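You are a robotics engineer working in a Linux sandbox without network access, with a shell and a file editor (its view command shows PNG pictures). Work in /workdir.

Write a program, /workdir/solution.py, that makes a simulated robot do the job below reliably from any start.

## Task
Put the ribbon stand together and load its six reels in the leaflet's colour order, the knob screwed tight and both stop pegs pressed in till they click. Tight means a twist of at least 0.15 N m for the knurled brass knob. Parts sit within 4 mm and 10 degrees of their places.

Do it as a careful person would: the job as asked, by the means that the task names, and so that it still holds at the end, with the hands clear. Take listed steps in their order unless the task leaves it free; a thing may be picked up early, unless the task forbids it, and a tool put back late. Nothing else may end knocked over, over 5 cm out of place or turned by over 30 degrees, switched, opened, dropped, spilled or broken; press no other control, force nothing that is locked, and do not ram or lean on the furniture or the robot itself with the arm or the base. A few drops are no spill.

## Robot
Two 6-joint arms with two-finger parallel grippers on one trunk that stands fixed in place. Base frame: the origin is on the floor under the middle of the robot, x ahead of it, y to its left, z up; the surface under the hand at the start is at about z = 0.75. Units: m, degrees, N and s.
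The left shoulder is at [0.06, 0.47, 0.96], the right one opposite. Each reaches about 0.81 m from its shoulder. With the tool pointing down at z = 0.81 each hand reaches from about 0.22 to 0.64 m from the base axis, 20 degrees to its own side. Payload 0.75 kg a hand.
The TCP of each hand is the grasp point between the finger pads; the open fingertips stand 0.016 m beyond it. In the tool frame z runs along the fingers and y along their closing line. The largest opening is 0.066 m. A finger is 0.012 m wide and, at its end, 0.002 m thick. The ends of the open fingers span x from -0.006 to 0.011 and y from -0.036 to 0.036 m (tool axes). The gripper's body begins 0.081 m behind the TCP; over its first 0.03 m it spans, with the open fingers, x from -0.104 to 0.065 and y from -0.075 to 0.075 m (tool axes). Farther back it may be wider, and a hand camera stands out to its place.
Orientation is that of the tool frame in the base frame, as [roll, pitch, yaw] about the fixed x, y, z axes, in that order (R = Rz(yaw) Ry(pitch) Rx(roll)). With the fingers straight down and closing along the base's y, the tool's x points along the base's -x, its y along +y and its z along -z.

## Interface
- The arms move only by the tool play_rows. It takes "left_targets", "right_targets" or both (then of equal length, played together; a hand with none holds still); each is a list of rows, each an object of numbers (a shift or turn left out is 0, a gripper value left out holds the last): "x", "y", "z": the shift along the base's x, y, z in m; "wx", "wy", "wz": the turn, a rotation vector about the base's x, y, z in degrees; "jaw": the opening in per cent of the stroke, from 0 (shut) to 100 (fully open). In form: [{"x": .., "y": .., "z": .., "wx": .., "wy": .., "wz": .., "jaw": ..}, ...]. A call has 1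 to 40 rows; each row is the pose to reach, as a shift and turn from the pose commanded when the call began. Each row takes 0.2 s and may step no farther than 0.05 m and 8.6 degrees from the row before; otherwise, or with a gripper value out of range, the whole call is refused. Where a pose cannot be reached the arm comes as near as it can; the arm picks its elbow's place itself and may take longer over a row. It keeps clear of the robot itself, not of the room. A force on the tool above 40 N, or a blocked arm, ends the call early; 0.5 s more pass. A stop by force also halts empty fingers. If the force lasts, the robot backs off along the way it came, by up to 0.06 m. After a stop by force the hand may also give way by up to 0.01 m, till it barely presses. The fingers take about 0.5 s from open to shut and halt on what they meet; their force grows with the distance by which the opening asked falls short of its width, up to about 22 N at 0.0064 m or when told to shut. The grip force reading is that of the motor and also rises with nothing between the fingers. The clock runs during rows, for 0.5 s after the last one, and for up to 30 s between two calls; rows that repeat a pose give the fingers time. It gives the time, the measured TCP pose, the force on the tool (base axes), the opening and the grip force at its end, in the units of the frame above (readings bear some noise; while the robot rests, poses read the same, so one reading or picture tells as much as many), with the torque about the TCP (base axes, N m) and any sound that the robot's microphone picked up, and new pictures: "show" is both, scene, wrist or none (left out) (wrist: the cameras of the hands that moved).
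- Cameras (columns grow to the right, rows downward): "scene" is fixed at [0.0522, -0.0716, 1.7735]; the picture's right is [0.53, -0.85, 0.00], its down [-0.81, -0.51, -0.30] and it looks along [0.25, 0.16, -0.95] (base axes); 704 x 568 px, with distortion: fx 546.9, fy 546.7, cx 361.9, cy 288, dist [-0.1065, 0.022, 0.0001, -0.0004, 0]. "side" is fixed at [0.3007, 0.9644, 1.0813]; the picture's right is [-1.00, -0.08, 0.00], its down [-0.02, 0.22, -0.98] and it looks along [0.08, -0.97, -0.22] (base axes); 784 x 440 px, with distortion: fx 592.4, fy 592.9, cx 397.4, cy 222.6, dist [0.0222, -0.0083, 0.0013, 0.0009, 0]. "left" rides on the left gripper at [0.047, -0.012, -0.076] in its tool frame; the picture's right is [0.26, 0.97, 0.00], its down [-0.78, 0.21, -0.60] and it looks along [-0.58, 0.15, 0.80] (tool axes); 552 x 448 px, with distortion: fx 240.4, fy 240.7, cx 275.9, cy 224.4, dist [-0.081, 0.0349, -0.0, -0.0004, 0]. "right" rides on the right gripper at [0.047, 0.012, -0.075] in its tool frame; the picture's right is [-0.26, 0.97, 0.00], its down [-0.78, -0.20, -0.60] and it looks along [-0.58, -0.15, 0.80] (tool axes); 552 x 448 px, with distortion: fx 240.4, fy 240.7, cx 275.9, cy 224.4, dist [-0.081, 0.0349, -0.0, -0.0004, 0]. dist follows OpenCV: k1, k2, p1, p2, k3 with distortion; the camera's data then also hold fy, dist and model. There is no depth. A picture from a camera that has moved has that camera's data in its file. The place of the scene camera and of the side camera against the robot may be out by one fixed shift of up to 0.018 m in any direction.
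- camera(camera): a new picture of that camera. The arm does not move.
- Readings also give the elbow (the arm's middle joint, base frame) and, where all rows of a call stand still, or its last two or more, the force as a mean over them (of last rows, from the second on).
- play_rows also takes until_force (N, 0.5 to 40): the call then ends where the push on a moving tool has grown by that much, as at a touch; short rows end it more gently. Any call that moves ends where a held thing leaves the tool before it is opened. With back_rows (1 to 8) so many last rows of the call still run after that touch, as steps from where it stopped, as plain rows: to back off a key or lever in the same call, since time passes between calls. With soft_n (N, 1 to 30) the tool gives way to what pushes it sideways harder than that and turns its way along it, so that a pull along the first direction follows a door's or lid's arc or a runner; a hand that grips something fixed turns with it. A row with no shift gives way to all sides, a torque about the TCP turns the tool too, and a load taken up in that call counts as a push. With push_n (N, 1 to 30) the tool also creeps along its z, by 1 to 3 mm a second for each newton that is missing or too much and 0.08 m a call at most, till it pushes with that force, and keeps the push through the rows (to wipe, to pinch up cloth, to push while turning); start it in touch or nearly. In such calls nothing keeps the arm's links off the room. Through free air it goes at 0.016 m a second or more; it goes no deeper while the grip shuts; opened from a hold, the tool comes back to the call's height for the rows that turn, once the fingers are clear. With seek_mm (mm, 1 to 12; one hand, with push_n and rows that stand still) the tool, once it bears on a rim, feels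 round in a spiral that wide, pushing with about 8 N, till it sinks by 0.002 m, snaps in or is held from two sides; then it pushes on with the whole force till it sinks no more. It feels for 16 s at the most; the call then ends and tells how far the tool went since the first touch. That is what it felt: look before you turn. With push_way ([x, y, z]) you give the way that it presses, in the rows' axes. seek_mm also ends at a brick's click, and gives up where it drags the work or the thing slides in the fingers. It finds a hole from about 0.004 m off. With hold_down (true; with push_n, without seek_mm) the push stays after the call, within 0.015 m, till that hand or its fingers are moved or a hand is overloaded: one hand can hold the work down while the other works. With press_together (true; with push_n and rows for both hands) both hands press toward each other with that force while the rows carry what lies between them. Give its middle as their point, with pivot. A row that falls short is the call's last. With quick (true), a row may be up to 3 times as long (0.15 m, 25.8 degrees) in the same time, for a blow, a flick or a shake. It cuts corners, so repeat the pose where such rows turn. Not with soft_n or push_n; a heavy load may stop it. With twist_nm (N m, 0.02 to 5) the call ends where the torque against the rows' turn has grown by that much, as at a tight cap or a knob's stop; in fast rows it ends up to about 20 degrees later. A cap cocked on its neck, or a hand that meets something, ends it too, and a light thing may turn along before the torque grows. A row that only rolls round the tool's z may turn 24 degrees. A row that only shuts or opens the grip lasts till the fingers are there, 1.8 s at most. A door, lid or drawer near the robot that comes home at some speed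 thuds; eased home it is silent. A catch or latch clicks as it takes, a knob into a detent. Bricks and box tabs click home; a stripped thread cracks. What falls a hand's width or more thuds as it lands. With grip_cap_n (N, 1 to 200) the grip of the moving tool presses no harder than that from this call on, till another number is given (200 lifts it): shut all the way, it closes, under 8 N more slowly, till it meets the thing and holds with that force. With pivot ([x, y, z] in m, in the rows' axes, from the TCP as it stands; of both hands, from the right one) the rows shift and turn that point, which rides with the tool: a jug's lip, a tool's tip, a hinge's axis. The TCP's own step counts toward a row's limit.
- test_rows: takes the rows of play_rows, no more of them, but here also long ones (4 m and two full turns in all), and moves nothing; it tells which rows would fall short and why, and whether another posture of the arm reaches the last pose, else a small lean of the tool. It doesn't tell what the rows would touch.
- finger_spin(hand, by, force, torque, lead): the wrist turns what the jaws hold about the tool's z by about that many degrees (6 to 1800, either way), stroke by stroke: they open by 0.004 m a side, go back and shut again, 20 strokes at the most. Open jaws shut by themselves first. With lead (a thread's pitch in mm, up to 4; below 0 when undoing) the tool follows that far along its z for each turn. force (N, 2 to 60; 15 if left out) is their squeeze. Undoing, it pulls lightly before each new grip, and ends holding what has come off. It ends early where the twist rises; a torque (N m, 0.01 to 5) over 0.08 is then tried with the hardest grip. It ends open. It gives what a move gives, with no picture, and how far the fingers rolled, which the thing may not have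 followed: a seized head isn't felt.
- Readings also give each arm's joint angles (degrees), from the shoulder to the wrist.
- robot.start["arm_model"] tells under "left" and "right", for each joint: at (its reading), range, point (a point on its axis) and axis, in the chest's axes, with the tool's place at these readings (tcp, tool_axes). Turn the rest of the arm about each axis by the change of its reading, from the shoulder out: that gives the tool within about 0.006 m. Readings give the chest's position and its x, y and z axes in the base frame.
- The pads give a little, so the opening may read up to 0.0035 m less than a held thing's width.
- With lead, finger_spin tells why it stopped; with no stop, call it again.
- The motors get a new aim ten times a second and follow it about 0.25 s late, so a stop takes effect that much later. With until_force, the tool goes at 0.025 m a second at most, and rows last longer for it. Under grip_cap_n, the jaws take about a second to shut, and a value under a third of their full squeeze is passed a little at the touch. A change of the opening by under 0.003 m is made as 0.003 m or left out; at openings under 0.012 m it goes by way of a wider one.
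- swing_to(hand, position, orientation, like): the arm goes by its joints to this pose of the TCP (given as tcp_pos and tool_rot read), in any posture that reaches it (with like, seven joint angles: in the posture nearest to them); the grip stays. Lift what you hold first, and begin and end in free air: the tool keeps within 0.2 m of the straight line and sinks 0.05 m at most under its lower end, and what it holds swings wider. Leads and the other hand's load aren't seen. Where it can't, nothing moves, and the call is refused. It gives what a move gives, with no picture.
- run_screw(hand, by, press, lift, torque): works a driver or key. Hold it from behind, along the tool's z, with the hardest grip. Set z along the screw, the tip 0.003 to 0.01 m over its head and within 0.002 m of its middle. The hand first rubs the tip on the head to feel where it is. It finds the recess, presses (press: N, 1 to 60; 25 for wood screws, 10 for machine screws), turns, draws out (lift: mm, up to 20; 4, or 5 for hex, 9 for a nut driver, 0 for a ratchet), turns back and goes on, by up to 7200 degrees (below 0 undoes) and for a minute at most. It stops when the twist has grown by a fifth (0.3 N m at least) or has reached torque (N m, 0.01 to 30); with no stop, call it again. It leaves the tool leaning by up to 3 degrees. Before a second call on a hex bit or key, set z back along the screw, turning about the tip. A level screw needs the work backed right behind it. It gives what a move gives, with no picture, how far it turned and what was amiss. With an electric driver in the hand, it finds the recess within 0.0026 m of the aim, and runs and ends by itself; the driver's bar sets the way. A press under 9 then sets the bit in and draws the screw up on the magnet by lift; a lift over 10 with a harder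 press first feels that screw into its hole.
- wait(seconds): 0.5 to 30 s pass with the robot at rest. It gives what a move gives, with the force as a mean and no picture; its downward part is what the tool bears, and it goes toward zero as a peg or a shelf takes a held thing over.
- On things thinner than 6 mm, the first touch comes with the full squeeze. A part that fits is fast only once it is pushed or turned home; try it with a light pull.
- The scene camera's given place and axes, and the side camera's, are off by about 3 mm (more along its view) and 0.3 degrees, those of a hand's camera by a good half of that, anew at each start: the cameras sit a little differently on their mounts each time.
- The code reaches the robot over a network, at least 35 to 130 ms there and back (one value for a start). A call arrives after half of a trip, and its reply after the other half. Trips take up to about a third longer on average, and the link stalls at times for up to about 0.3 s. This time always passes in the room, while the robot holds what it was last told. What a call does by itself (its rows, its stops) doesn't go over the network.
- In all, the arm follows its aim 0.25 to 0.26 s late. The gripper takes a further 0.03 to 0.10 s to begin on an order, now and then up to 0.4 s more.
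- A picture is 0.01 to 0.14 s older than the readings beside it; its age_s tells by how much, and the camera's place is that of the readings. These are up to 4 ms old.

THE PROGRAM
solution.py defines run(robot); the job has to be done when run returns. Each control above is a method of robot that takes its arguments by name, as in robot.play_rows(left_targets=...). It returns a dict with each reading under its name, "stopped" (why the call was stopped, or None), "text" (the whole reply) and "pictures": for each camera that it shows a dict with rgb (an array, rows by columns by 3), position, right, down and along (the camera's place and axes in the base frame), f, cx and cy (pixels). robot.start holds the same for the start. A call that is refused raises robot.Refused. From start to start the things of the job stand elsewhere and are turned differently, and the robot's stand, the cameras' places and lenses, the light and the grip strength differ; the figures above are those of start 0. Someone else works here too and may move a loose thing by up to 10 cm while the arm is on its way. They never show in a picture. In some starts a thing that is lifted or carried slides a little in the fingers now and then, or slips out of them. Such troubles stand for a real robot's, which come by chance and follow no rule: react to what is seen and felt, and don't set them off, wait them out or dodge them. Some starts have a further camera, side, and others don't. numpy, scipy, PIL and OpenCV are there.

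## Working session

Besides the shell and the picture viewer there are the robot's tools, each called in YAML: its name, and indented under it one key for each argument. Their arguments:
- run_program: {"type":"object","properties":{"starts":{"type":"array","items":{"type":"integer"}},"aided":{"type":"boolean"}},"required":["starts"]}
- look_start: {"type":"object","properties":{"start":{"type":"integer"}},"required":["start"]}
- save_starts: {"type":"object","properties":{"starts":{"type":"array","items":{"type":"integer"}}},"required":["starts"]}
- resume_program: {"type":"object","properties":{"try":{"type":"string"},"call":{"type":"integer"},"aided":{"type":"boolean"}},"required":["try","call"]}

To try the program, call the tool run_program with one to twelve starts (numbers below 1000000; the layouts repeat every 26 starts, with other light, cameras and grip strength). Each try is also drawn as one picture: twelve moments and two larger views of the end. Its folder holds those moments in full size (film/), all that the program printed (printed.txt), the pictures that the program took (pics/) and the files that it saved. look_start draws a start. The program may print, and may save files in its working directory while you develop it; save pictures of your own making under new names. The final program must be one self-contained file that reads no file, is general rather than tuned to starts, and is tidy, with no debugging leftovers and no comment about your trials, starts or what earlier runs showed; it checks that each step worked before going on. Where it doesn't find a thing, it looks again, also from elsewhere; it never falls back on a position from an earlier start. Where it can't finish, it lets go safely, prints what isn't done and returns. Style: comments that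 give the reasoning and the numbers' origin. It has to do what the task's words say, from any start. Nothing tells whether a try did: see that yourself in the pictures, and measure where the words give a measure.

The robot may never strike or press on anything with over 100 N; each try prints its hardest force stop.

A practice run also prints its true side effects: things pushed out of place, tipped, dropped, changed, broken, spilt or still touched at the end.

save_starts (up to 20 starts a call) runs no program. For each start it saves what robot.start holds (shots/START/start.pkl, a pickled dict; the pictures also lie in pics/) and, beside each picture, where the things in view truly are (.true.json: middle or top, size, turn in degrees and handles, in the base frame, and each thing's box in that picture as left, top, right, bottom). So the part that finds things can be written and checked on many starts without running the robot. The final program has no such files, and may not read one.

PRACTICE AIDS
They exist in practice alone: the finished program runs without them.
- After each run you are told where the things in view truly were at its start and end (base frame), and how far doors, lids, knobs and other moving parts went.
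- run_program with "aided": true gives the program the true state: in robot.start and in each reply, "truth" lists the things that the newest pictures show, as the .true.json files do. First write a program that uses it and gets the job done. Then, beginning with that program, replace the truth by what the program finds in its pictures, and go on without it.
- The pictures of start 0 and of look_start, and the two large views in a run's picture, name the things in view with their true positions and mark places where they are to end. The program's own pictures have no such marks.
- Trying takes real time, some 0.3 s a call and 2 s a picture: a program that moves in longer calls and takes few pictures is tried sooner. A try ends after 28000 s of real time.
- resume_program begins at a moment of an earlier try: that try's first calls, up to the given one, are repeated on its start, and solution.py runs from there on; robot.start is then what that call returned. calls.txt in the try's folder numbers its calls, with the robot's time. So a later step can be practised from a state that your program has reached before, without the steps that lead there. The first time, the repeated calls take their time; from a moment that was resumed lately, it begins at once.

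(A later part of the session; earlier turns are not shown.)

```bash
cd /workdir; ls; ls src exp dev runs; wc -l src/*.py exp/*.py dev/*.py
```

```text
__pycache__
dev
exp
pics
runs
shots
solution.py
src
start0
v
dev:
a_e3.py
a_e3b.py
a_e4.py
build.sh
c_fing.py
c_parts.py
c_stand.py
crops.py
lib.py
mont.py
shots.py
t_f.py
t_f2.py
t_kin.py
t_stand.py

exp:
common.py
e1.py
e2.py
e3.py
e4.py
e5.py
lab.py

runs:
003_start1
004_start0
005_start0
006_start14
007_start2
008_start14

src:
a_geom.py
b_fit.py
c_parts.py
d_arm.py
  145 src/a_geom.py
  291 src/b_fit.py
  125 src/c_parts.py
  279 src/d_arm.py
   46 exp/common.py
   23 exp/e1.py
   22 exp/e2.py
   40 exp/e3.py
   32 exp/e4.py
   27 exp/e5.py
   77 exp/lab.py
   19 dev/a_e3.py
   25 dev/a_e3b.py
   23 dev/a_e4.py
   31 dev/c_fing.py
   54 dev/c_parts.py
    7 dev/c_stand.py
   20 dev/crops.py
   49 dev/lib.py
   10 dev/mont.py
   21 dev/shots.py
   29 dev/t_f.py
   18 dev/t_f2.py
   13 dev/t_kin.py
   25 dev/t_stand.py
 1451 total
```

```bash
cd /workdir; cat src/a_geom.py src/d_arm.py
```

```text
import math

import cv2
import numpy as np
from scipy import ndimage
from scipy.optimize import least_squares
from scipy.spatial.transform import Rotation

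# ---------------------------------------------------------------------------
# Geometry helpers. A pose is a 4 x 4 matrix; lengths in m, angles in degrees.
# ---------------------------------------------------------------------------
UP = np.array([0.0, 0.0, 1.0])


def vec(*values):
    return np.array(values, float)


def norm(v):
    return math.sqrt(float(np.dot(v, v)))


def unit(v):
    return np.asarray(v, float) / max(norm(v), 1e-12)


def wrap(angle):
    return (angle + 180.0) % 360.0 - 180.0


def heading(angle):
    return vec(math.cos(math.radians(angle)), math.sin(math.radians(angle)), 0.0)


def bearing(v):
    return math.degrees(math.atan2(v[1], v[0]))


def angle_between(a, b):
    return math.degrees(math.acos(max(-1.0, min(1.0, unit(a) @ unit(b)))))


def rot(rotvec):
    return cv2.Rodrigues(np.radians(np.asarray(rotvec, float)))[0]


def rotvec(R):
    return Rotation.from_matrix(R).as_rotvec(degrees=True)


def rot_y(angle):
    c, s = math.cos(math.radians(angle)), math.sin(math.radians(angle))
    return np.array([[c, 0, s], [0, 1, 0], [-s, 0, c]])


def rot_z(angle):
    c, s = math.cos(math.radians(angle)), math.sin(math.radians(angle))
    return np.array([[c, -s, 0], [s, c, 0], [0, 0, 1]])


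def turn_onto(a, b):
    """The smallest rotation that takes direction a to direction b."""
    return rot(unit(np.cross(a, b)) * angle_between(a, b))


def pose(R=None, p=(0, 0, 0)):
    T = np.eye(4)
    if R is not None:
        T[:3, :3] = R
    T[:3, 3] = p
    return T


def inv(T):
    return pose(T[:3, :3].T, -T[:3, :3].T @ T[:3, 3])


def apply(T, points):
    return np.asarray(points, float) @ T[:3, :3].T + T[:3, 3]


def shifted(T, shift):
    return pose(T[:3, :3], T[:3, 3] + shift)


def between(A, B, share):
    """The pose that lies `share` of the way from A to B."""
    return pose(rot(share * rotvec(B[:3, :3] @ A[:3, :3].T)) @ A[:3, :3], A[:3, 3] + share * (B[:3, 3] - A[:3, 3]))


def gap(A, B):
    """Distance and angle between two poses."""
    return norm(A[:3, 3] - B[:3, 3]), norm(rotvec(A[:3, :3] @ B[:3, :3].T))


def frame(z, x):
    """Rotation whose z axis is z and whose x axis lies as near to x as it can."""
    z = unit(z)
    x = unit(np.asarray(x, float) - z * (z @ x))
    return np.column_stack([x, np.cross(z, x), z])


# ---------------------------------------------------------------------------
# Arm kinematics. Link lengths and ranges are those of robot.start["arm_model"];
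# its third joint is locked and left out.
# ---------------------------------------------------------------------------
SIDE = {"left": 1.0, "right": -1.0}
UPPER_ARM = vec(0.0595, 0.0, 0.3)
FOREARM = 0.3
WRIST_TO_TCP = 0.2
JOINT_LOW = vec(-175, -104, 2, -175, -105, -175)
JOINT_HIGH = vec(175, 70, 178, 175, 126, 175)


def shoulder(hand):
    return vec(0.06, 0.47 * SIDE[hand], 0.96)


def forward(hand, q):
    """Tool pose, elbow and wrist for six joint angles."""
    s = SIDE[hand]
    R = rot_z(-s * q[0])
    elbow = shoulder(hand) + R @ rot_y(q[1]) @ UPPER_ARM
    R = R @ rot_y(q[1] + q[2])
    wrist = elbow + FOREARM * R[:, 2]
    R = R @ rot_z(-s * q[3]) @ rot_y(q[4]) @ rot_z(-s * q[5])
    return pose(R, wrist + WRIST_TO_TCP * R[:, 2]), elbow, wrist


def inverse(hand, T):
    """The elbow-up posture with the wrist bent forward that reaches T (ranges unchecked), or None."""
    s = SIDE[hand]
    w = T[:3, 3] - WRIST_TO_TCP * T[:3, 2] - shoulder(hand)
    upper, reach = norm(UPPER_ARM), norm(w)
    if not 0.15 < reach < upper + FOREARM - 0.001:
        return None
    crank = math.degrees(math.atan2(UPPER_ARM[0], UPPER_ARM[2]))
    bend = math.degrees(math.acos((reach ** 2 - upper ** 2 - FOREARM ** 2) / (2 * upper * FOREARM)))
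    lead = math.degrees(math.acos((reach ** 2 + upper ** 2 - FOREARM ** 2) / (2 * upper * reach)))
    waist, lift, elbow = -s * bearing(w), angle_between(w, UP) - lead - crank, bend + crank
    M = (rot_z(-s * waist) @ rot_y(lift + elbow)).T @ T[:3, :3]
    spin = math.degrees(math.atan2(M[2, 1], -M[2, 0]))
    return vec(waist, lift, elbow, -s * bearing(M[:, 2]), angle_between(M[:, 2], UP), -s * spin)


# ---------------------------------------------------------------------------
# Keeping clear: the arm as balls, everything else as boxes.
# ---------------------------------------------------------------------------
class Trouble(Exception):
    """A step did not work; the caller may look again and retry."""


class Obstacles:
    """Boxes given as (pose of the middle, half sizes), and balls (x, y, z, radius) for the other arm."""

    def __init__(self, boxes, balls=None):
        self.boxes, self.balls = list(boxes), balls
        self.axes = np.array([T[:3, :3] for T, _ in self.boxes])
        self.middles = np.array([T[:3, 3] @ T[:3, :3] for T, _ in self.boxes])
        self.halves = np.array([half for _, half in self.boxes], float)

    def clearance(self, balls):
        outside = np.abs(balls[:, :3] @ self.axes - self.middles[:, None]) - self.halves[:, None]
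        distance = np.sqrt((np.maximum(outside, 0) ** 2).sum(2)) + np.minimum(outside.max(2), 0)
        least = float((distance - balls[:, 3]).min())
        if self.balls is not None:
            apart = np.linalg.norm(balls[:, None, :3] - self.balls[None, :, :3], axis=2)
            # The robot stops its arms before they meet, so they keep a further 3 cm.
            least = min(least, float((apart - balls[:, None, 3] - self.balls[None, :, 3]).min()) - 0.03)
        return least


FINGER_BALLS = np.array([(0.004, 0.002, 0.012, 0.004), (0.004, 0.003, 0.003, 0.007), (0.003, 0.006, -0.011, 0.011),
                         (0.009, 0.012, -0.028, 0.011), (-0.006, 0.012, -0.028, 0.011),
                         (0.016, 0.014, -0.052, 0.017), (-0.008, 0.014, -0.052, 0.017), (0.0, 0.014, -0.072, 0.02)])


def gripper_balls(hand, width):
    """Fingers, rail, body, wrist, the small camera (+x) and the big bracket (-x), in tool axes."""
    fingers = [np.column_stack([on_finger(FINGER_BALLS[:, :3], sign, width), FINGER_BALLS[:, 3]]) for sign in (-1, 1)]
    lens = -0.012 * SIDE[hand]
    body = [(0.0, y, -0.098, 0.021) for y in (-0.057, -0.028, 0.0, 0.028, 0.057)] + [
        (-0.005, -0.02, -0.125, 0.033), (-0.005, 0.02, -0.125, 0.033), (-0.005, 0, -0.16, 0.036), (0, 0, -0.2, 0.045),
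        (0.052, lens, -0.082, 0.015), (0.033, lens, -0.088, 0.009), (-0.045, 0, -0.135, 0.018),
        (-0.087, -0.009, -0.116, 0.02), (-0.087, 0.009, -0.116, 0.02), (-0.07, 0, -0.135, 0.024)]
    return np.vstack(fingers + [body])


def moved_balls(T, balls):
    return np.column_stack([apply(T, balls[:, :3]), balls[:, 3]])


# ---------------------------------------------------------------------------
# One arm. Its joints read true but for a fixed offset each, which the pictures reveal;
# all poses here are true ones.
# ---------------------------------------------------------------------------
STROKE = 0.066
NO_LOAD = np.zeros((0, 4))


class Arm:
    def __init__(self, cell, hand):
        self.cell, self.hand = cell, hand
        self.offset = np.zeros(6)
        self.load = NO_LOAD
        self.read(cell.robot.start)
        # `aim` is the posture last commanded; `bias` is how far the dead bands lie off their usual place.
        self.aim = self.q + np.mean(self.band(self.q), axis=0)
        self.bias = np.zeros(6)
        self.given_mount = inv(forward(hand, self.q)[0]) @ Picture(cell.robot.start["pictures"][hand]).place
        self.mount = self.given_mount

    def read(self, reply):
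        self.width = reply[self.hand + "_grip_width"]
        self.grip = reply[self.hand + "_grasp_force"]
        self.q = np.delete(np.array(reply[self.hand + "_joint angles"], float), 2)
        turn = Rotation.from_euler("xyz", reply[self.hand + "_tool_rot"], degrees=True).as_matrix()
        self.refine(pose(turn, reply[self.hand + "_tcp_pos"]))

    def refine(self, T):
        """The angles read to 0.1 degree (1 mm at the hand), the pose to 0.1 mm: take the angles from it."""
        q = inverse(self.hand, T)
        if q is not None and np.abs(q - self.q).max() < 3.0:
            self.q = q

    def tool(self, q=None):
        return forward(self.hand, (self.q if q is None else q) + self.offset)[0]

    def posture(self, T, margin=4.0):
        """The readings at which the tool is at T, or None.

        Under 15 degrees of wrist bend the robot might flip the wrist; a nearly straight elbow
        (at 11 degrees) can't be steered outward.
        """
        q = inverse(self.hand, T)
        if q is None:
            return None
        q = wrap(q - self.offset)
        low = np.maximum(JOINT_LOW, (-180, -180, 16, -180, 11, -180)) + margin
        return q if np.all(q > low) and np.all(q < JOINT_HIGH - margin) else None

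    def balls(self, q=None, width=None, load=None):
        T, elbow, wrist = forward(self.hand, (self.q if q is None else q) + self.offset)
        hand = np.vstack([gripper_balls(self.hand, self.width if width is None else width),
                          self.load if load is None else load])
        forearm = [(*(wrist + share * (elbow - wrist)), radius) for share, radius in (
            (0.15, 0.047), (0.3, 0.04), (0.5, 0.025), (0.7, 0.03), (1.0, 0.045))]
        return np.vstack([moved_balls(T, hand), forearm])

    def band(self, q):
        """Command minus reading (degrees) at which each joint starts to turn down and up.

        The joints are springs with dry friction. At the shoulder, sag and friction grow
        with how far out the elbow and the wrist are; the figures are from small test moves.
        """
        _, elbow, wrist = forward(self.hand, q)
        out_elbow, out_wrist = (norm((p - shoulder(self.hand))[:2]) for p in (elbow, wrist))
        return (vec(-0.14, -0.4 - 4.7 * out_wrist, -0.80, -0.15, -0.30, -0.2),
                vec(0.14, 0.2 - 2.5 * out_elbow, 0.08, 0.2, 0.18, 0.25))

    def aims(self, postures):
        """The commands that lead the joints through these postures, each dead band taken up."""
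        q, slack, commands = self.q.copy(), self.aim - self.q, []
        for goal in postures:
            low, high = (edge + self.bias for edge in self.band(goal))
            moves = np.abs(goal - q) > 0.02
            slack = np.where(moves, np.where(goal > q, high, low), slack)
            q = np.where(moves, goal, q)
            commands.append(q + slack)
        return commands

    def play(self, commands, jaw=None, free=True, **options):
        """One call of rows through the commanded postures. `free`: nothing is touched on the way."""
        start, before = forward(self.hand, self.aim)[0], self.q
        rows = []
        for command in commands:
            T = forward(self.hand, command)[0]
            values = np.concatenate([T[:3, 3] - start[:3, 3], rotvec(T[:3, :3] @ start[:3, :3].T)])
            rows.append(dict(zip(("x", "y", "z", "wx", "wy", "wz"), map(float, values))))
            if jaw is not None:
                rows[-1]["jaw"] = float(np.clip(100 * jaw / STROKE, 0, 100))
        reply = self.cell.call("play_rows", **{self.hand + "_targets": rows}, **options)
        self.aim = commands[-1]
        if reply["stopped"]:
            self.resume()
        elif free:
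            self.learn_bands(self.q - before)
        return reply

    def learn_bands(self, travel):
        """A joint that has just turned freely stands at an edge of its dead band; no joint stands outside it."""
        low, high = (edge + self.bias for edge in self.band(self.q))
        slack = self.aim - self.q
        edge = np.where(slack > (low + high) / 2, high, low)
        surprise = np.where(np.abs(travel) > 0.25, slack - edge, slack - np.clip(slack, low, high))
        self.bias = np.clip(self.bias + 0.4 * surprise, -1.5, 1.5)

    def resume(self):
        """After a call that moved the command by itself, command the present pose outright."""
        self.bias = np.zeros(6)
        self.aim = self.q + np.mean(self.band(self.q), axis=0)
        T = forward(self.hand, self.aim)[0]
        try:
            self.cell.call("swing_to", hand=self.hand, position=[float(v) for v in T[:3, 3]],
                           orientation=[float(v) for v in Rotation.from_matrix(T[:3, :3]).as_euler("xyz", degrees=True)],
                           like=[float(v) for v in np.insert(self.aim, 2, 0.0)])
        except self.cell.robot.Refused:
            pass

    def follow(self, postures, jaw=None, rest=1, free=True, **options):
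        """Go through the postures, a row each, and stand for `rest` more rows."""
        commands = []
        for command in self.aims(postures):
            last = commands[-1] if commands else self.aim
            distance, angle = gap(forward(self.hand, last)[0], forward(self.hand, command)[0])
            parts = int(max(distance / 0.045, angle / 8.0)) + 1
            commands += [last + (command - last) * (k + 1) / parts for k in range(parts)]
        commands += [commands[-1]] * rest
        # A row's turn is counted from the call's start, so no call may turn the tool half a turn.
        for first in range(0, len(commands), 21):
            reply = self.play(commands[first:first + 21], jaw, free, **options)
            if reply["stopped"]:
                raise Trouble(f"the {self.hand} arm was stopped: {reply['stopped']}")
        return reply

    def line(self, A, B, step, margin=1.0):
        """Postures along the straight way from pose A to pose B, or None if it leaves the arm's range."""
        distance, angle = gap(A, B)
        count = int(max(distance / step, angle / 4.0)) + 1
        postures = [self.posture(between(A, B, (k + 1) / count), margin) for k in range(count)]
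        if any(q is None for q in postures) or any(np.abs(a - b).max() > 60 for a, b in zip(postures, postures[1:])):
            return None
        return postures

    def glide(self, T, step=0.008, **options):
        """Go straight to T, `step` m a row."""
        postures = self.line(self.tool(), T, step)
        if postures is None or np.abs(postures[0] - self.q).max() > 60:
            raise Trouble(f"the {self.hand} arm can't go straight to its goal")
        return self.follow(postures, **options)

    def settle(self, T, within=0.0007, tries=4, step=0.008, **options):
        """Glide to T and correct till the reading is `within` of it."""
        for _ in range(tries):
            distance, angle = gap(self.tool(), T)
            if distance < within and angle < 1.0:
                break
            self.glide(T, step, **options)

    def set_jaw(self, width, rows=3, **options):
        return self.play([self.aim] * rows, jaw=width, free=False, **options)

    def route(self, goal, obstacles):
        """Postures that lead to the goal posture with 15 mm of room, or as much as the two ends have."""
        room = {id(q): min(0.015, obstacles.clearance(self.balls(q)) - 0.001) for q in (self.q, goal)}

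        def leg(a, b):
            span = np.abs(b - a)
            count = int(max(span[:3].sum() / 2.5, span[3:].sum() / 6.0)) + 1
            for k in sorted(range(1, count), key=lambda k: abs(k - count / 2)):
                need = min(0.015, room.get(id(a), 1) + 0.002 * (k - 1), room.get(id(b), 1) + 0.002 * (count - k - 1))
                if obstacles.clearance(self.balls(a + (b - a) * k / count)) < need:
                    return False
            return True

        def raised(q, lift):
            # Drawing the shoulder back lifts the hand; the wrist makes up for it.
            return np.clip(q + (0, -lift, 0, 0, lift * math.cos(math.radians(q[3])), 0),
                           np.maximum(JOINT_LOW + 5, (-180, -180, 0, -180, 15, -180)), JOINT_HIGH - 5)

        options = [[]] + [[raised(self.q, a)] * (a > 0) + [raised(goal, b)] * (b > 0) for a, b in (
            (8, 0), (0, 8), (8, 8), (16, 0), (0, 16), (16, 8), (8, 16), (16, 16), (25, 25), (35, 35))]
        generator = np.random.default_rng(0)
        for _ in range(150):
            ends = [raised(q + generator.normal(0, 1, 6) * (10, 0, 12, 12, 12, 15), generator.uniform(5, 35))
                    for q in (self.q, goal)]
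            options.append(ends)
        for vias in options:
            corners = [self.q] + vias + [goal]
            if all(obstacles.clearance(self.balls(q)) > 0.015 for q in vias) and all(
                    leg(a, b) for a, b in zip(corners, corners[1:])):
                return corners
        raise Trouble(f"the {self.hand} arm finds no free way")

    def travel(self, goal, obstacles, jaw=None, pace=1.0):
        """Go by the joints to a posture, round the obstacles, easing in at the end."""
        corners = self.route(goal, obstacles)
        postures = []
        for a, b in zip(corners, corners[1:]):
            length = max(np.abs(b - a) / (5.0, 5.0, 7.0, 7.0, 8.0, 12.0))
            count = int(max(length, gap(self.tool(a), self.tool(b))[1] / 7.0) / pace) + 1
            shares = (np.arange(count) + 1) / count
            if b is goal and count > 2:
                shares = np.concatenate([shares[:-1], 1 - vec(0.4, 0.1, 0) / count])
            postures += [a + (b - a) * share for share in shares]
        self.follow(postures, jaw)
        if np.abs(self.q - goal).max() > 8.0:
            raise Trouble(f"the {self.hand} arm did not get where it was sent")

    def look(self):
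        """A picture of the hand's camera, with its true place and the fingers masked."""
        picture = Picture(self.cell.call("camera", camera=self.hand)["pictures"][self.hand])
        self.refine(picture.place @ inv(self.given_mount))
        picture.q = self.q
        picture.place = self.tool() @ self.mount
        picture.hidden = finger_mask(picture, self.mount, self.width)
        return picture

    def find_mount(self, pictures):
        """Where the camera truly sits, from the open fingers' outline; it may be 8 mm out along its view."""
        outline, fits = finger_outline(self.width), []
        spread = vec(0.05, 0.05, 0.05, 0.002, 0.002, 0.005)
        for picture in pictures:
            mask, picture.hidden = picture.hidden, np.zeros_like(picture.hidden)
            fits += [fit_shape(picture, outline, inv(shifted(self.given_mount, depth * UP)), spread, (8, 6, 4, 3, 2, 2))
                     for depth in (-0.005, 0.0, 0.005)]
            picture.hidden = mask
        best = max(fit.share for fit in fits)
        if best > 0.6:
            place = np.median([inv(fit.X)[:3, 3] for fit in fits if fit.share > best - 0.05], axis=0)
            self.mount = pose(self.given_mount[:3, :3], place)
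        return best
```

```bash
cd /workdir; cat src/b_fit.py src/c_parts.py
```

```text
# ---------------------------------------------------------------------------
# Pictures, and fitting the edges of a known shape to them.
# ---------------------------------------------------------------------------
class Picture:
    """One camera picture with its lens and the place that the robot gives for it."""

    def __init__(self, data):
        self.rgb = np.asarray(data["rgb"], np.float32)
        self.soft = cv2.GaussianBlur(self.rgb, (0, 0), 0.7)
        self.height, self.width = self.rgb.shape[:2]
        self.f = float(data["f"])
        self.K = np.array([[self.f, 0, data["cx"]], [0, data.get("fy", self.f), data["cy"]], [0, 0, 1]])
        self.dist = np.array(data.get("dist", np.zeros(5)), float)
        self.place = pose(frame(data["along"], data["right"]), data["position"])
        self.hidden = np.zeros((self.height, self.width), bool)

    def project(self, points):
        """Pixels of points given in the camera's axes."""
        points = np.asarray(points, float)
        xy = np.clip(points[..., :2] / np.maximum(points[..., 2:], 1e-4), -2.5, 2.5)
        x, y = xy[..., 0], xy[..., 1]
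        k1, k2, p1, p2, k3 = self.dist
        r2 = x * x + y * y
        gain = 1 + r2 * (k1 + r2 * (k2 + r2 * k3))
        u = x * gain + 2 * p1 * x * y + p2 * (r2 + 2 * x * x)
        v = y * gain + 2 * p2 * x * y + p1 * (r2 + 2 * y * y)
        return np.stack([self.K[0, 0] * u + self.K[0, 2], self.K[1, 1] * v + self.K[1, 2]], -1)

    def rays(self, pixels):
        """Directions (z = 1) in the camera's axes for pixels."""
        xy = cv2.undistortPoints(np.asarray(pixels, float).reshape(-1, 1, 2), self.K, self.dist)[:, 0]
        return np.column_stack([xy, np.ones(len(xy))])

    def sample(self, image, pixels):
        pixels = np.asarray(pixels, np.float32)
        return cv2.remap(image, pixels[..., 0], pixels[..., 1], cv2.INTER_LINEAR, borderMode=cv2.BORDER_REPLICATE)

    def shows(self, pixels):
        """Which pixels lie inside the picture and off the fingers."""
        u, v = np.rint(pixels[..., 0]).astype(int), np.rint(pixels[..., 1]).astype(int)
        inside = (u > 2) & (v > 2) & (u < self.width - 3) & (v < self.height - 3)
        return inside & ~self.hidden[np.clip(v, 0, self.height - 1), np.clip(u, 0, self.width - 1)]


# Which way the colour (R, G, B) changes on leaving one stuff for another (None: whatever is
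# behind, mostly the grey table). Red against blue tells wood from grey without heeding shadows.
ANY_STEP = vec(0, 0, 0)
LIGHTER = vec(0.45, 0.45, 0.45)
COOLER = vec(-1.0, 0.2, 0.8)


def colour_step(inside, outside):
    if inside == outside:
        return ANY_STEP
    if (inside, outside) == ("beech", "walnut"):
        return -LIGHTER
    if inside == "steel":
        return -COOLER if outside else ANY_STEP
    if inside == "brass":
        return vec(-0.3, -0.5, 1.0) if outside is None else ANY_STEP
    if inside in ("walnut", "beech") and outside in (None, "card", "steel"):
        return COOLER
    return ANY_STEP


class Shape:
    """A part as boxes and round rods along its own axes, with flat marks on their faces."""

    def __init__(self, spacing):
        self.spacing = spacing
        self.solids = []
        self.fixed = []

    def _add(self, points, along, face_a, face_b, out, solid, step):
        columns = [np.broadcast_to(c, points.shape) for c in (points, along, face_a, face_b, out, step)]
        self.fixed.append(np.column_stack(columns + [np.full(len(points), solid)]))

    def _between(self, a, b):
        count = max(2, int(norm(b - a) / self.spacing))
        return a + np.outer((np.arange(count) + 0.5) / count, b - a)

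    def _around(self, axis, radius):
        count = max(20, int(2 * math.pi * radius / self.spacing))
        turn = np.arange(count) * 2 * math.pi / count
        radial = np.zeros((count, 3))
        radial[:, (axis + 1) % 3], radial[:, (axis + 2) % 3] = np.cos(turn), np.sin(turn)
        return radial, np.cross(np.eye(3)[axis], radial)

    def box(self, low, high, stuff, edges=True):
        ends = np.array([low, high], float)
        self.solids.append(dict(low=ends[0], high=ends[1], stuff=stuff, axis=None))
        for i, j, k in ((0, 1, 2), (1, 2, 0), (2, 0, 1)) if edges else ():
            for a, b in ((0, 0), (0, 1), (1, 0), (1, 1)):
                line = ends.copy()
                line[:, j], line[:, k] = ends[a, j], ends[b, k]
                face_a, face_b = np.eye(3)[j] * (2 * a - 1), np.eye(3)[k] * (2 * b - 1)
                self._add(self._between(*line), np.eye(3)[i], face_a, face_b, face_a + face_b,
                          len(self.solids) - 1, ANY_STEP)

    def rod(self, axis, start, length, radius, stuff, rims=(0, 1), sides=True):
        start = np.array(start, float)
        direction = np.eye(3)[axis]
        self.solids.append(dict(low=start, high=start + length * direction, stuff=stuff, axis=axis,
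                                radius=radius, sides=sides))
        radial, along = self._around(axis, radius)
        for end in rims:
            cap = direction * (2 * end - 1)
            self._add(start + end * length * direction + radius * radial, along, cap, radial, cap + radial,
                      len(self.solids) - 1, ANY_STEP)

    def ring(self, centre, axis, facing, radius, step):
        """A circle drawn on a face; `step` is the change of colour going outward."""
        radial, along = self._around(axis, radius)
        face = facing * np.eye(3)[axis]
        self._add(np.array(centre, float) + radius * radial, along, face, face, radial, -1, step)

    def line(self, a, b, face, out, step):
        """A straight edge drawn on a face; `step` is the change of colour going toward `out`."""
        self._add(self._between(a, b), unit(b - a), face, face, unit(out), -1, step)

    def patch(self, centre, half_a, half_b, face, step):
        """A rectangle drawn on a face."""
        centre, half_a, half_b = (np.array(v, float) for v in (centre, half_a, half_b))
        for out, along in ((half_a, half_b), (-half_a, half_b), (half_b, half_a), (-half_b, half_a)):
            self.line(centre + out - along, centre + out + along, face, out, step)

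    def spans(self, eye, rays):
        """Where each ray (eye + t * ray) enters and leaves each solid; row 0 stands for no solid."""
        rays = np.where(np.abs(rays) < 1e-9, 1e-9, rays)
        enter, leave = [np.full(len(rays), np.inf)], [np.full(len(rays), -np.inf)]
        for s in self.solids:
            t = np.stack([(s["low"] - eye) / rays, (s["high"] - eye) / rays])
            if s["axis"] is None:
                near, far = t.min(0).max(1), t.max(0).min(1)
            else:
                across = [k for k in range(3) if k != s["axis"]]
                o, d = (eye - s["low"])[across], rays[:, across]
                a, b = (d * d).sum(1), d @ o
                root = b * b - a * (o @ o - s["radius"] ** 2)
                half = np.where(root > 0, np.sqrt(np.abs(root)), -1.0)
                near = np.maximum((-b - half) / a, t.min(0)[:, s["axis"]])
                far = np.minimum((-b + half) / a, t.max(0)[:, s["axis"]])
            hit = (far > near) & (far > 0)
            enter.append(np.where(hit, near, np.inf))
            leave.append(np.where(hit, far, -np.inf))
        return np.array(enter), np.array(leave)

    def hides(self, eye, points):
        """Which points lie behind the shape; a graze of under 1 mm is an edge of its own."""
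        rays = points - eye
        length = np.linalg.norm(rays, axis=1)
        enter, leave = self.spans(eye, rays / length[:, None])
        return (np.minimum(leave, length) - enter > 0.001).any(0)

    def edges(self, eye):
        """The edge points seen from `eye`: place, direction, outward side and colour step."""
        rows = list(self.fixed)
        for index, s in enumerate(self.solids):
            if s["axis"] is None or not s["sides"]:
                continue
            direction = np.eye(3)[s["axis"]]
            toward = (eye - s["low"]) * (1 - direction)
            cos = s["radius"] / norm(toward)
            for sign in (-1, 1) if cos < 1 else ():
                out = cos * unit(toward) + sign * math.sqrt(1 - cos * cos) * np.cross(direction, unit(toward))
                points = self._between(s["low"], s["high"]) + s["radius"] * out
                columns = (points, direction, toward, -toward, out, ANY_STEP)
                rows.append(np.column_stack([np.broadcast_to(c, points.shape) for c in columns]
                                            + [np.full(len(points), index)]))
        rows = np.vstack(rows)
        view = eye - rows[:, :3]
        view /= np.linalg.norm(view, axis=1)[:, None]
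        front_a, front_b = (rows[:, 6:9] * view).sum(1), (rows[:, 9:12] * view).sum(1)
        keep = np.where(rows[:, 18] < 0, front_a > 0.15, (front_a > 0) | (front_b > 0))
        keep &= np.abs((rows[:, 3:6] * view).sum(1)) < 0.97
        keep[keep] = ~self.hides(eye, rows[keep, :3])
        rows, outline = rows[keep], ((front_a > 0) != (front_b > 0))[keep]
        points, out, step = rows[:, :3], rows[:, 12:15], rows[:, 15:18].copy()
        behind = self.spans(eye, points + 0.0007 * out - eye)[0].argmin(0) - 1
        stuffs = [s["stuff"] for s in self.solids] + [None]
        for own, other in set(zip(rows[outline, 18].astype(int), behind[outline])):
            step[outline & (rows[:, 18] == own) & (behind == other)] = colour_step(stuffs[own], stuffs[other])
        return points, rows[:, 3:6], out, step


def visible_edges(picture, shape, X, screens=()):
    """Edge points of `shape` at pose X (camera axes), with their pixels and outward picture normals.

    `screens` are (shape, pose) pairs of other things that may stand in front.
    """
    points, along, out, step = shape.edges(inv(X)[:3, 3])
    seen = apply(X, points)
    pixels = picture.project(seen)
    keep = (seen[:, 2] > 0.02) & picture.shows(pixels)
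    for other, Y in screens:
        keep &= ~other.hides(inv(Y)[:3, 3], apply(inv(Y), seen))
    points, along, out, step, pixels = (a[keep] for a in (points, along, out, step, pixels))
    tangent = picture.project(apply(X, points + 1e-4 * along)) - pixels
    stretch = np.linalg.norm(tangent, axis=1) + 1e-9
    normal = tangent[:, ::-1] * (1, -1) / stretch[:, None]
    normal *= np.sign(((picture.project(apply(X, points + 1e-4 * out)) - pixels) * normal).sum(1) + 1e-12)[:, None]
    # Points closer than 3 px share their error, so they count for less; so do edges of unknown colours.
    weight = np.minimum(1.0, stretch * 1e4 * shape.spacing / 3.0) * np.where(step.any(1), 1.0, 0.5)
    return points, pixels, normal, step, weight


def edge_profiles(picture, pixels, normal, step, offsets):
    """How strongly the expected colour step shows at each offset along each normal."""
    spots = pixels[:, None] + offsets[None, :, None] * normal[:, None]
    side = normal[:, None, ::-1] * (1, -1)
    colours = sum(picture.sample(picture.soft, spots + k * side) for k in (-1, 0, 1)) / 3
    slope = np.gradient(colours, offsets, axis=1)
    response = np.where(step.any(1)[:, None], (slope * step[:, None]).sum(2), 0.6 * np.linalg.norm(slope, axis=2))
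    return response * picture.shows(spots), colours.mean(2)


def twist(X, delta):
    """X moved by a turn (rad) and a shift (m) given in its own axes."""
    return X @ pose(cv2.Rodrigues(delta[:3])[0], delta[3:])


class Fit:
    """A fitted pose, the share of the expected edges that were found, their amount and the pose's covariance."""

    def __init__(self, X, share=0.0, amount=0.0, covariance=None):
        self.X, self.share, self.amount, self.covariance = X, share, amount, covariance


def fit_shape(picture, shape, X, spread, reaches=(8, 5, 3, 2, 2), screens=(), prior=None):
    """Refine pose X (camera axes) so that the shape's edges lie on the picture's.

    `spread` gives how far the pose may stray from `prior` (X if left out): three turns in
    degrees and three shifts in m, in the shape's axes. `reaches` are the search widths in px.
    """
    prior = X if prior is None else prior
    stiffness = 1.0 / np.concatenate([np.radians(spread[:3]), spread[3:]]) ** 2
    result = Fit(X)
    for reach in reaches:
        points, pixels, normal, step, weight = visible_edges(picture, shape, X, screens)
        if len(points) < 8:
            return Fit(X)
        offsets = np.arange(-reach - 1, reach + 1.01, 0.5)
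        response, light = edge_profiles(picture, pixels, normal, step, offsets)
        contrast = response / (light + 20.0)
        peak = np.zeros(response.shape, bool)
        peak[:, 1:-1] = (response[:, 1:-1] >= response[:, :-2]) & (response[:, 1:-1] > response[:, 2:])
        # A step of 1.5 % of the brightness per px stands clear of the grain.
        merit = np.where(peak & (contrast > 0.015), contrast / (np.abs(contrast) + 0.06), 0.0)
        best = (merit * np.exp(-0.5 * (offsets / (0.8 * reach)) ** 2)).argmax(1).clip(1, len(offsets) - 2)
        rows = np.arange(len(best))
        a, b, c = (response[rows, best + k] for k in (-1, 0, 1))
        found = offsets[best] + 0.25 * np.clip((a - c) / np.minimum(a - 2 * b + c, -1e-6), -1, 1)
        trust = weight * merit[rows, best]
        goal = (pixels * normal).sum(1) + found
        probes = [twist(X, d) for d in np.eye(6) * 1e-5]
        J = np.column_stack([((picture.project(apply(P, points)) - pixels) * normal).sum(1) / 1e-5 for P in probes])
        for scale in (0.6 * reach, 0.4 * reach, 0.25 * reach):
            miss = goal - (picture.project(apply(X, points)) * normal).sum(1)
            w = trust / (1 + (miss / max(scale, 0.6)) ** 2) ** 2 / 0.5 ** 2
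            away = inv(prior) @ X
            away = np.concatenate([cv2.Rodrigues(away[:3, :3])[0][:, 0], away[:3, :3].T @ away[:3, 3]])
            H = J.T @ (J * w[:, None]) + np.diag(stiffness)
            X = twist(X, np.linalg.solve(H, J.T @ (w * miss) - stiffness * away))
        amount = float(weight[(trust > 0) & (np.abs(miss) < 1.0)].sum())
        result = Fit(X, amount / weight.sum(), amount, np.linalg.inv(H))
    return result


def slide_search(picture, shape, X, reach, screens=(), count=1):
    """Poses near X, turned about the camera, whose edges best meet the picture's within `reach` px."""
    points, pixels, normal, step, weight = visible_edges(picture, shape, X, screens)
    if len(points) < 8:
        return [X]
    every = slice(None, None, max(1, len(points) // 150))
    seen, normal, step, weight = apply(X, points[every]), normal[every], step[every], weight[every]
    image = cv2.GaussianBlur(picture.rgb, (0, 0), 1.8)
    scale = ~picture.hidden[..., None] / (image.mean(2, keepdims=True) + 20.0)
    slopes = [(np.gradient(image, axis=k) * scale).astype(np.float32) for k in (1, 0)]
    centre = unit(seen.mean(0))
    axes = frame(centre, (1, 0, 0))
    grid = np.arange(-reach, reach + 0.1, 2.0)
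    turns = np.stack(np.meshgrid(grid, grid), -1).reshape(-1, 2) / picture.f
    turns = Rotation.from_rotvec(turns @ axes[:, :2].T).as_matrix()
    spots = picture.project(seen @ turns.transpose(0, 2, 1))
    slope = sum(picture.sample(slopes[k], spots) * normal[:, k, None] for k in (0, 1))
    contrast = np.where(step.any(1), np.maximum((slope * step).sum(2), 0), 0.6 * np.linalg.norm(slope, axis=2))
    score = ((contrast / (contrast + 0.03)) @ weight).reshape(len(grid), -1)
    tops = np.flatnonzero(score == ndimage.maximum_filter(score, 5))
    return [pose(turns[k]) @ X for k in tops[np.argsort(-score.ravel()[tops])][:count]]


# ---------------------------------------------------------------------------
# The kit's parts and the robot's fingers, as measured in close pictures.
# ---------------------------------------------------------------------------
TABLE = 0.75
SEAT = 0.112        # top of the post, above the table
STUD_TOP = 0.138
BAR_AXIS = 0.120    # the seated bar's axis: the hub is 16 mm high
BAR_END = 0.113
PEG_HOLE = 0.104    # from the bar's middle
ROD_RADIUS = 0.006
REEL_RADIUS, REEL_WIDTH = 0.027, 0.024
KNOB_RADIUS, KNOB_HEIGHT = 0.0112, 0.016
PEG_RADIUS, PEG_HEAD, PEG_PIN = 0.006, 0.0155, 0.010


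def add_bar(shape, height):
    shape.box((-0.013, -0.010, height - 0.008), (0.013, 0.010, height + 0.008), "beech")
    for end in (-1, 1):
        # Each arm ends in a 3 mm chamfer; a thinner stub stands for it.
        shape.rod(0, (0.013 if end > 0 else -0.110, 0, height), 0.097, ROD_RADIUS, "beech", rims=())
        shape.rod(0, (0.110 if end > 0 else -BAR_END, 0, height), 0.003, 0.0037, "beech",
                  rims=(int(end > 0),), sides=False)
        shape.ring((end * PEG_HOLE, 0, height + 0.0059), 2, 1, 0.0018, LIGHTER)
    shape.ring((0, 0, height + 0.008), 2, 1, 0.0032, LIGHTER)


def bar_shape():
    """Origin in the middle of the hub, x along the bar, z along its holes."""
    shape = Shape(0.002)
    add_bar(shape, 0.0)
    return shape


def stand_shape(bar=False, knob=False, reels=()):
    """Origin under the post on the table, x along the plate, the label toward -y.

    `reels` are the x of the reels on the bar; they and the knob only hide things.
    """
    shape = Shape(0.002)
    shape.box((-0.0996, -0.0495, 0.0005), (0.0996, 0.0495, 0.020), "walnut")
    shape.box((-0.0119, -0.0169, 0.020), (0.0119, 0.0169, SEAT), "walnut")
    shape.box((-0.0119, -0.0169, SEAT), (0.0119, -0.011, 0.118), "walnut")
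    shape.box((-0.0119, 0.011, SEAT), (0.0119, 0.0169, 0.118), "walnut")
    shape.patch((0, -0.035, 0.020), (0.0405, 0, 0), (0, 0.0072, 0), UP, -LIGHTER)
    shape.patch((0, -0.0495, 0.010), (0.0405, 0, 0), (0, 0, 0.007), vec(0, -1, 0), -LIGHTER)
    if knob:
        shape.rod(2, (0, 0, BAR_AXIS + 0.008), KNOB_HEIGHT, KNOB_RADIUS, "brass", rims=(), sides=False)
    else:
        shape.rod(2, (0, 0, SEAT), STUD_TOP - SEAT, 0.0028, "steel", rims=(1,))
    if bar:
        add_bar(shape, BAR_AXIS)
    for x in reels:
        shape.rod(0, (x - REEL_WIDTH / 2, 0, BAR_AXIS - 0.001), REEL_WIDTH, REEL_RADIUS, "card", rims=(), sides=False)
    return shape


def reel_shape():
    """Origin in the middle, z along the bore. Each white flange bears a ring in the ribbon's colour."""
    shape = Shape(0.002)
    shape.rod(2, (0, 0, -REEL_WIDTH / 2), REEL_WIDTH, REEL_RADIUS, "card", rims=(), sides=False)
    for face in (-1, 1):
        centre = (0, 0, face * REEL_WIDTH / 2)
        shape.ring(centre, 2, face, REEL_RADIUS, ANY_STEP)
        shape.ring(centre, 2, face, 0.02275, LIGHTER)
        shape.ring(centre, 2, face, 0.013, -LIGHTER)
    return shape


def knob_shape():
    """Origin in the middle, the closed end toward +z."""
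    shape = Shape(0.0012)
    shape.rod(2, (0, 0, -KNOB_HEIGHT / 2), KNOB_HEIGHT - 0.0008, KNOB_RADIUS, "brass")
    return shape


def peg_shape():
    """Origin in the middle of the head, the pin toward -z."""
    shape = Shape(0.001)
    shape.rod(2, (0, 0, -PEG_HEAD / 2), PEG_HEAD, PEG_RADIUS, "walnut")
    shape.rod(2, (0, 0, -PEG_HEAD / 2 - PEG_PIN), PEG_PIN, 0.0013, "steel", rims=(0,))
    return shape


BAR, REEL, KNOB, PEG = bar_shape(), reel_shape(), knob_shape(), peg_shape()

# One finger as two convex pieces: x, distance outward of half the opening, z (tool axes).
# The inner faces toe in by 5 degrees, so the grip lies near the tips, 4 mm off the tool's z axis.
FINGER_BLADE = np.array([(-0.0004, 0, 0.016), (0.0094, 0, 0.016), (-0.0004, 0.002, 0.016), (0.0094, 0.002, 0.016),
                         (-0.024, 0.006, -0.053), (0.0215, 0.005, -0.036), (-0.024, 0.024, -0.053),
                         (0.0215, 0.021, -0.036), (0.0165, 0.012, -0.015)])
FINGER_ROOT = np.array([(x, y, z) for y in (0.006, 0.024) for x, z in (
    (0.021, -0.036), (0.029, -0.044), (0.032, -0.054), (0.029, -0.062), (-0.020, -0.080), (-0.024, -0.053))])


def on_finger(points, sign, width):
    return np.asarray(points) * (1, sign, 1) + (0, sign * width / 2, 0)


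def finger_outline(width):
    """The fingers' straight edges that a hand camera sees dark against the table."""
    shape = Shape(0.001)
    for sign in (-1, 1):
        back, front, heel, outer, shin = on_finger(
            [(-0.0004, 0, 0.016), (0.0094, 0, 0.016), (-0.0164, 0.0041, -0.030),
             (0.0088, 0.0018, 0.0135), (0.0165, 0.0114, -0.015)], sign, width)
        face = vec(0.5, -0.4 * sign, -0.7)
        shape.line(back + 0.05 * (heel - back), heel, face, vec(-1, -sign, 0), LIGHTER)
        shape.line(back + 0.1 * (front - back), back + 0.9 * (front - back), face, UP, LIGHTER)
        shape.line(outer + (0.0012, 0, 0), shin, face, vec(1, 0, 0), LIGHTER)
    return shape


def finger_mask(picture, mount, width):
    """The pixels that the fingers cover, with 3 px to spare."""
    mask = np.zeros(picture.hidden.shape, np.uint8)
    for sign in (-1, 1):
        for piece in (FINGER_BLADE, FINGER_ROOT):
            corners = apply(inv(mount), on_finger(piece, sign, width))
            share = np.linspace(0, 1, 5)[:, None, None, None]
            points = (share * corners[:, None] + (1 - share) * corners[None]).reshape(-1, 3)
            hull = cv2.convexHull(np.rint(picture.project(points[points[:, 2] > 0.004])).astype(np.int32))
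            cv2.fillConvexPoly(mask, hull, 1)
    return cv2.dilate(mask, cv2.getStructuringElement(cv2.MORPH_ELLIPSE, (7, 7))) > 0
```

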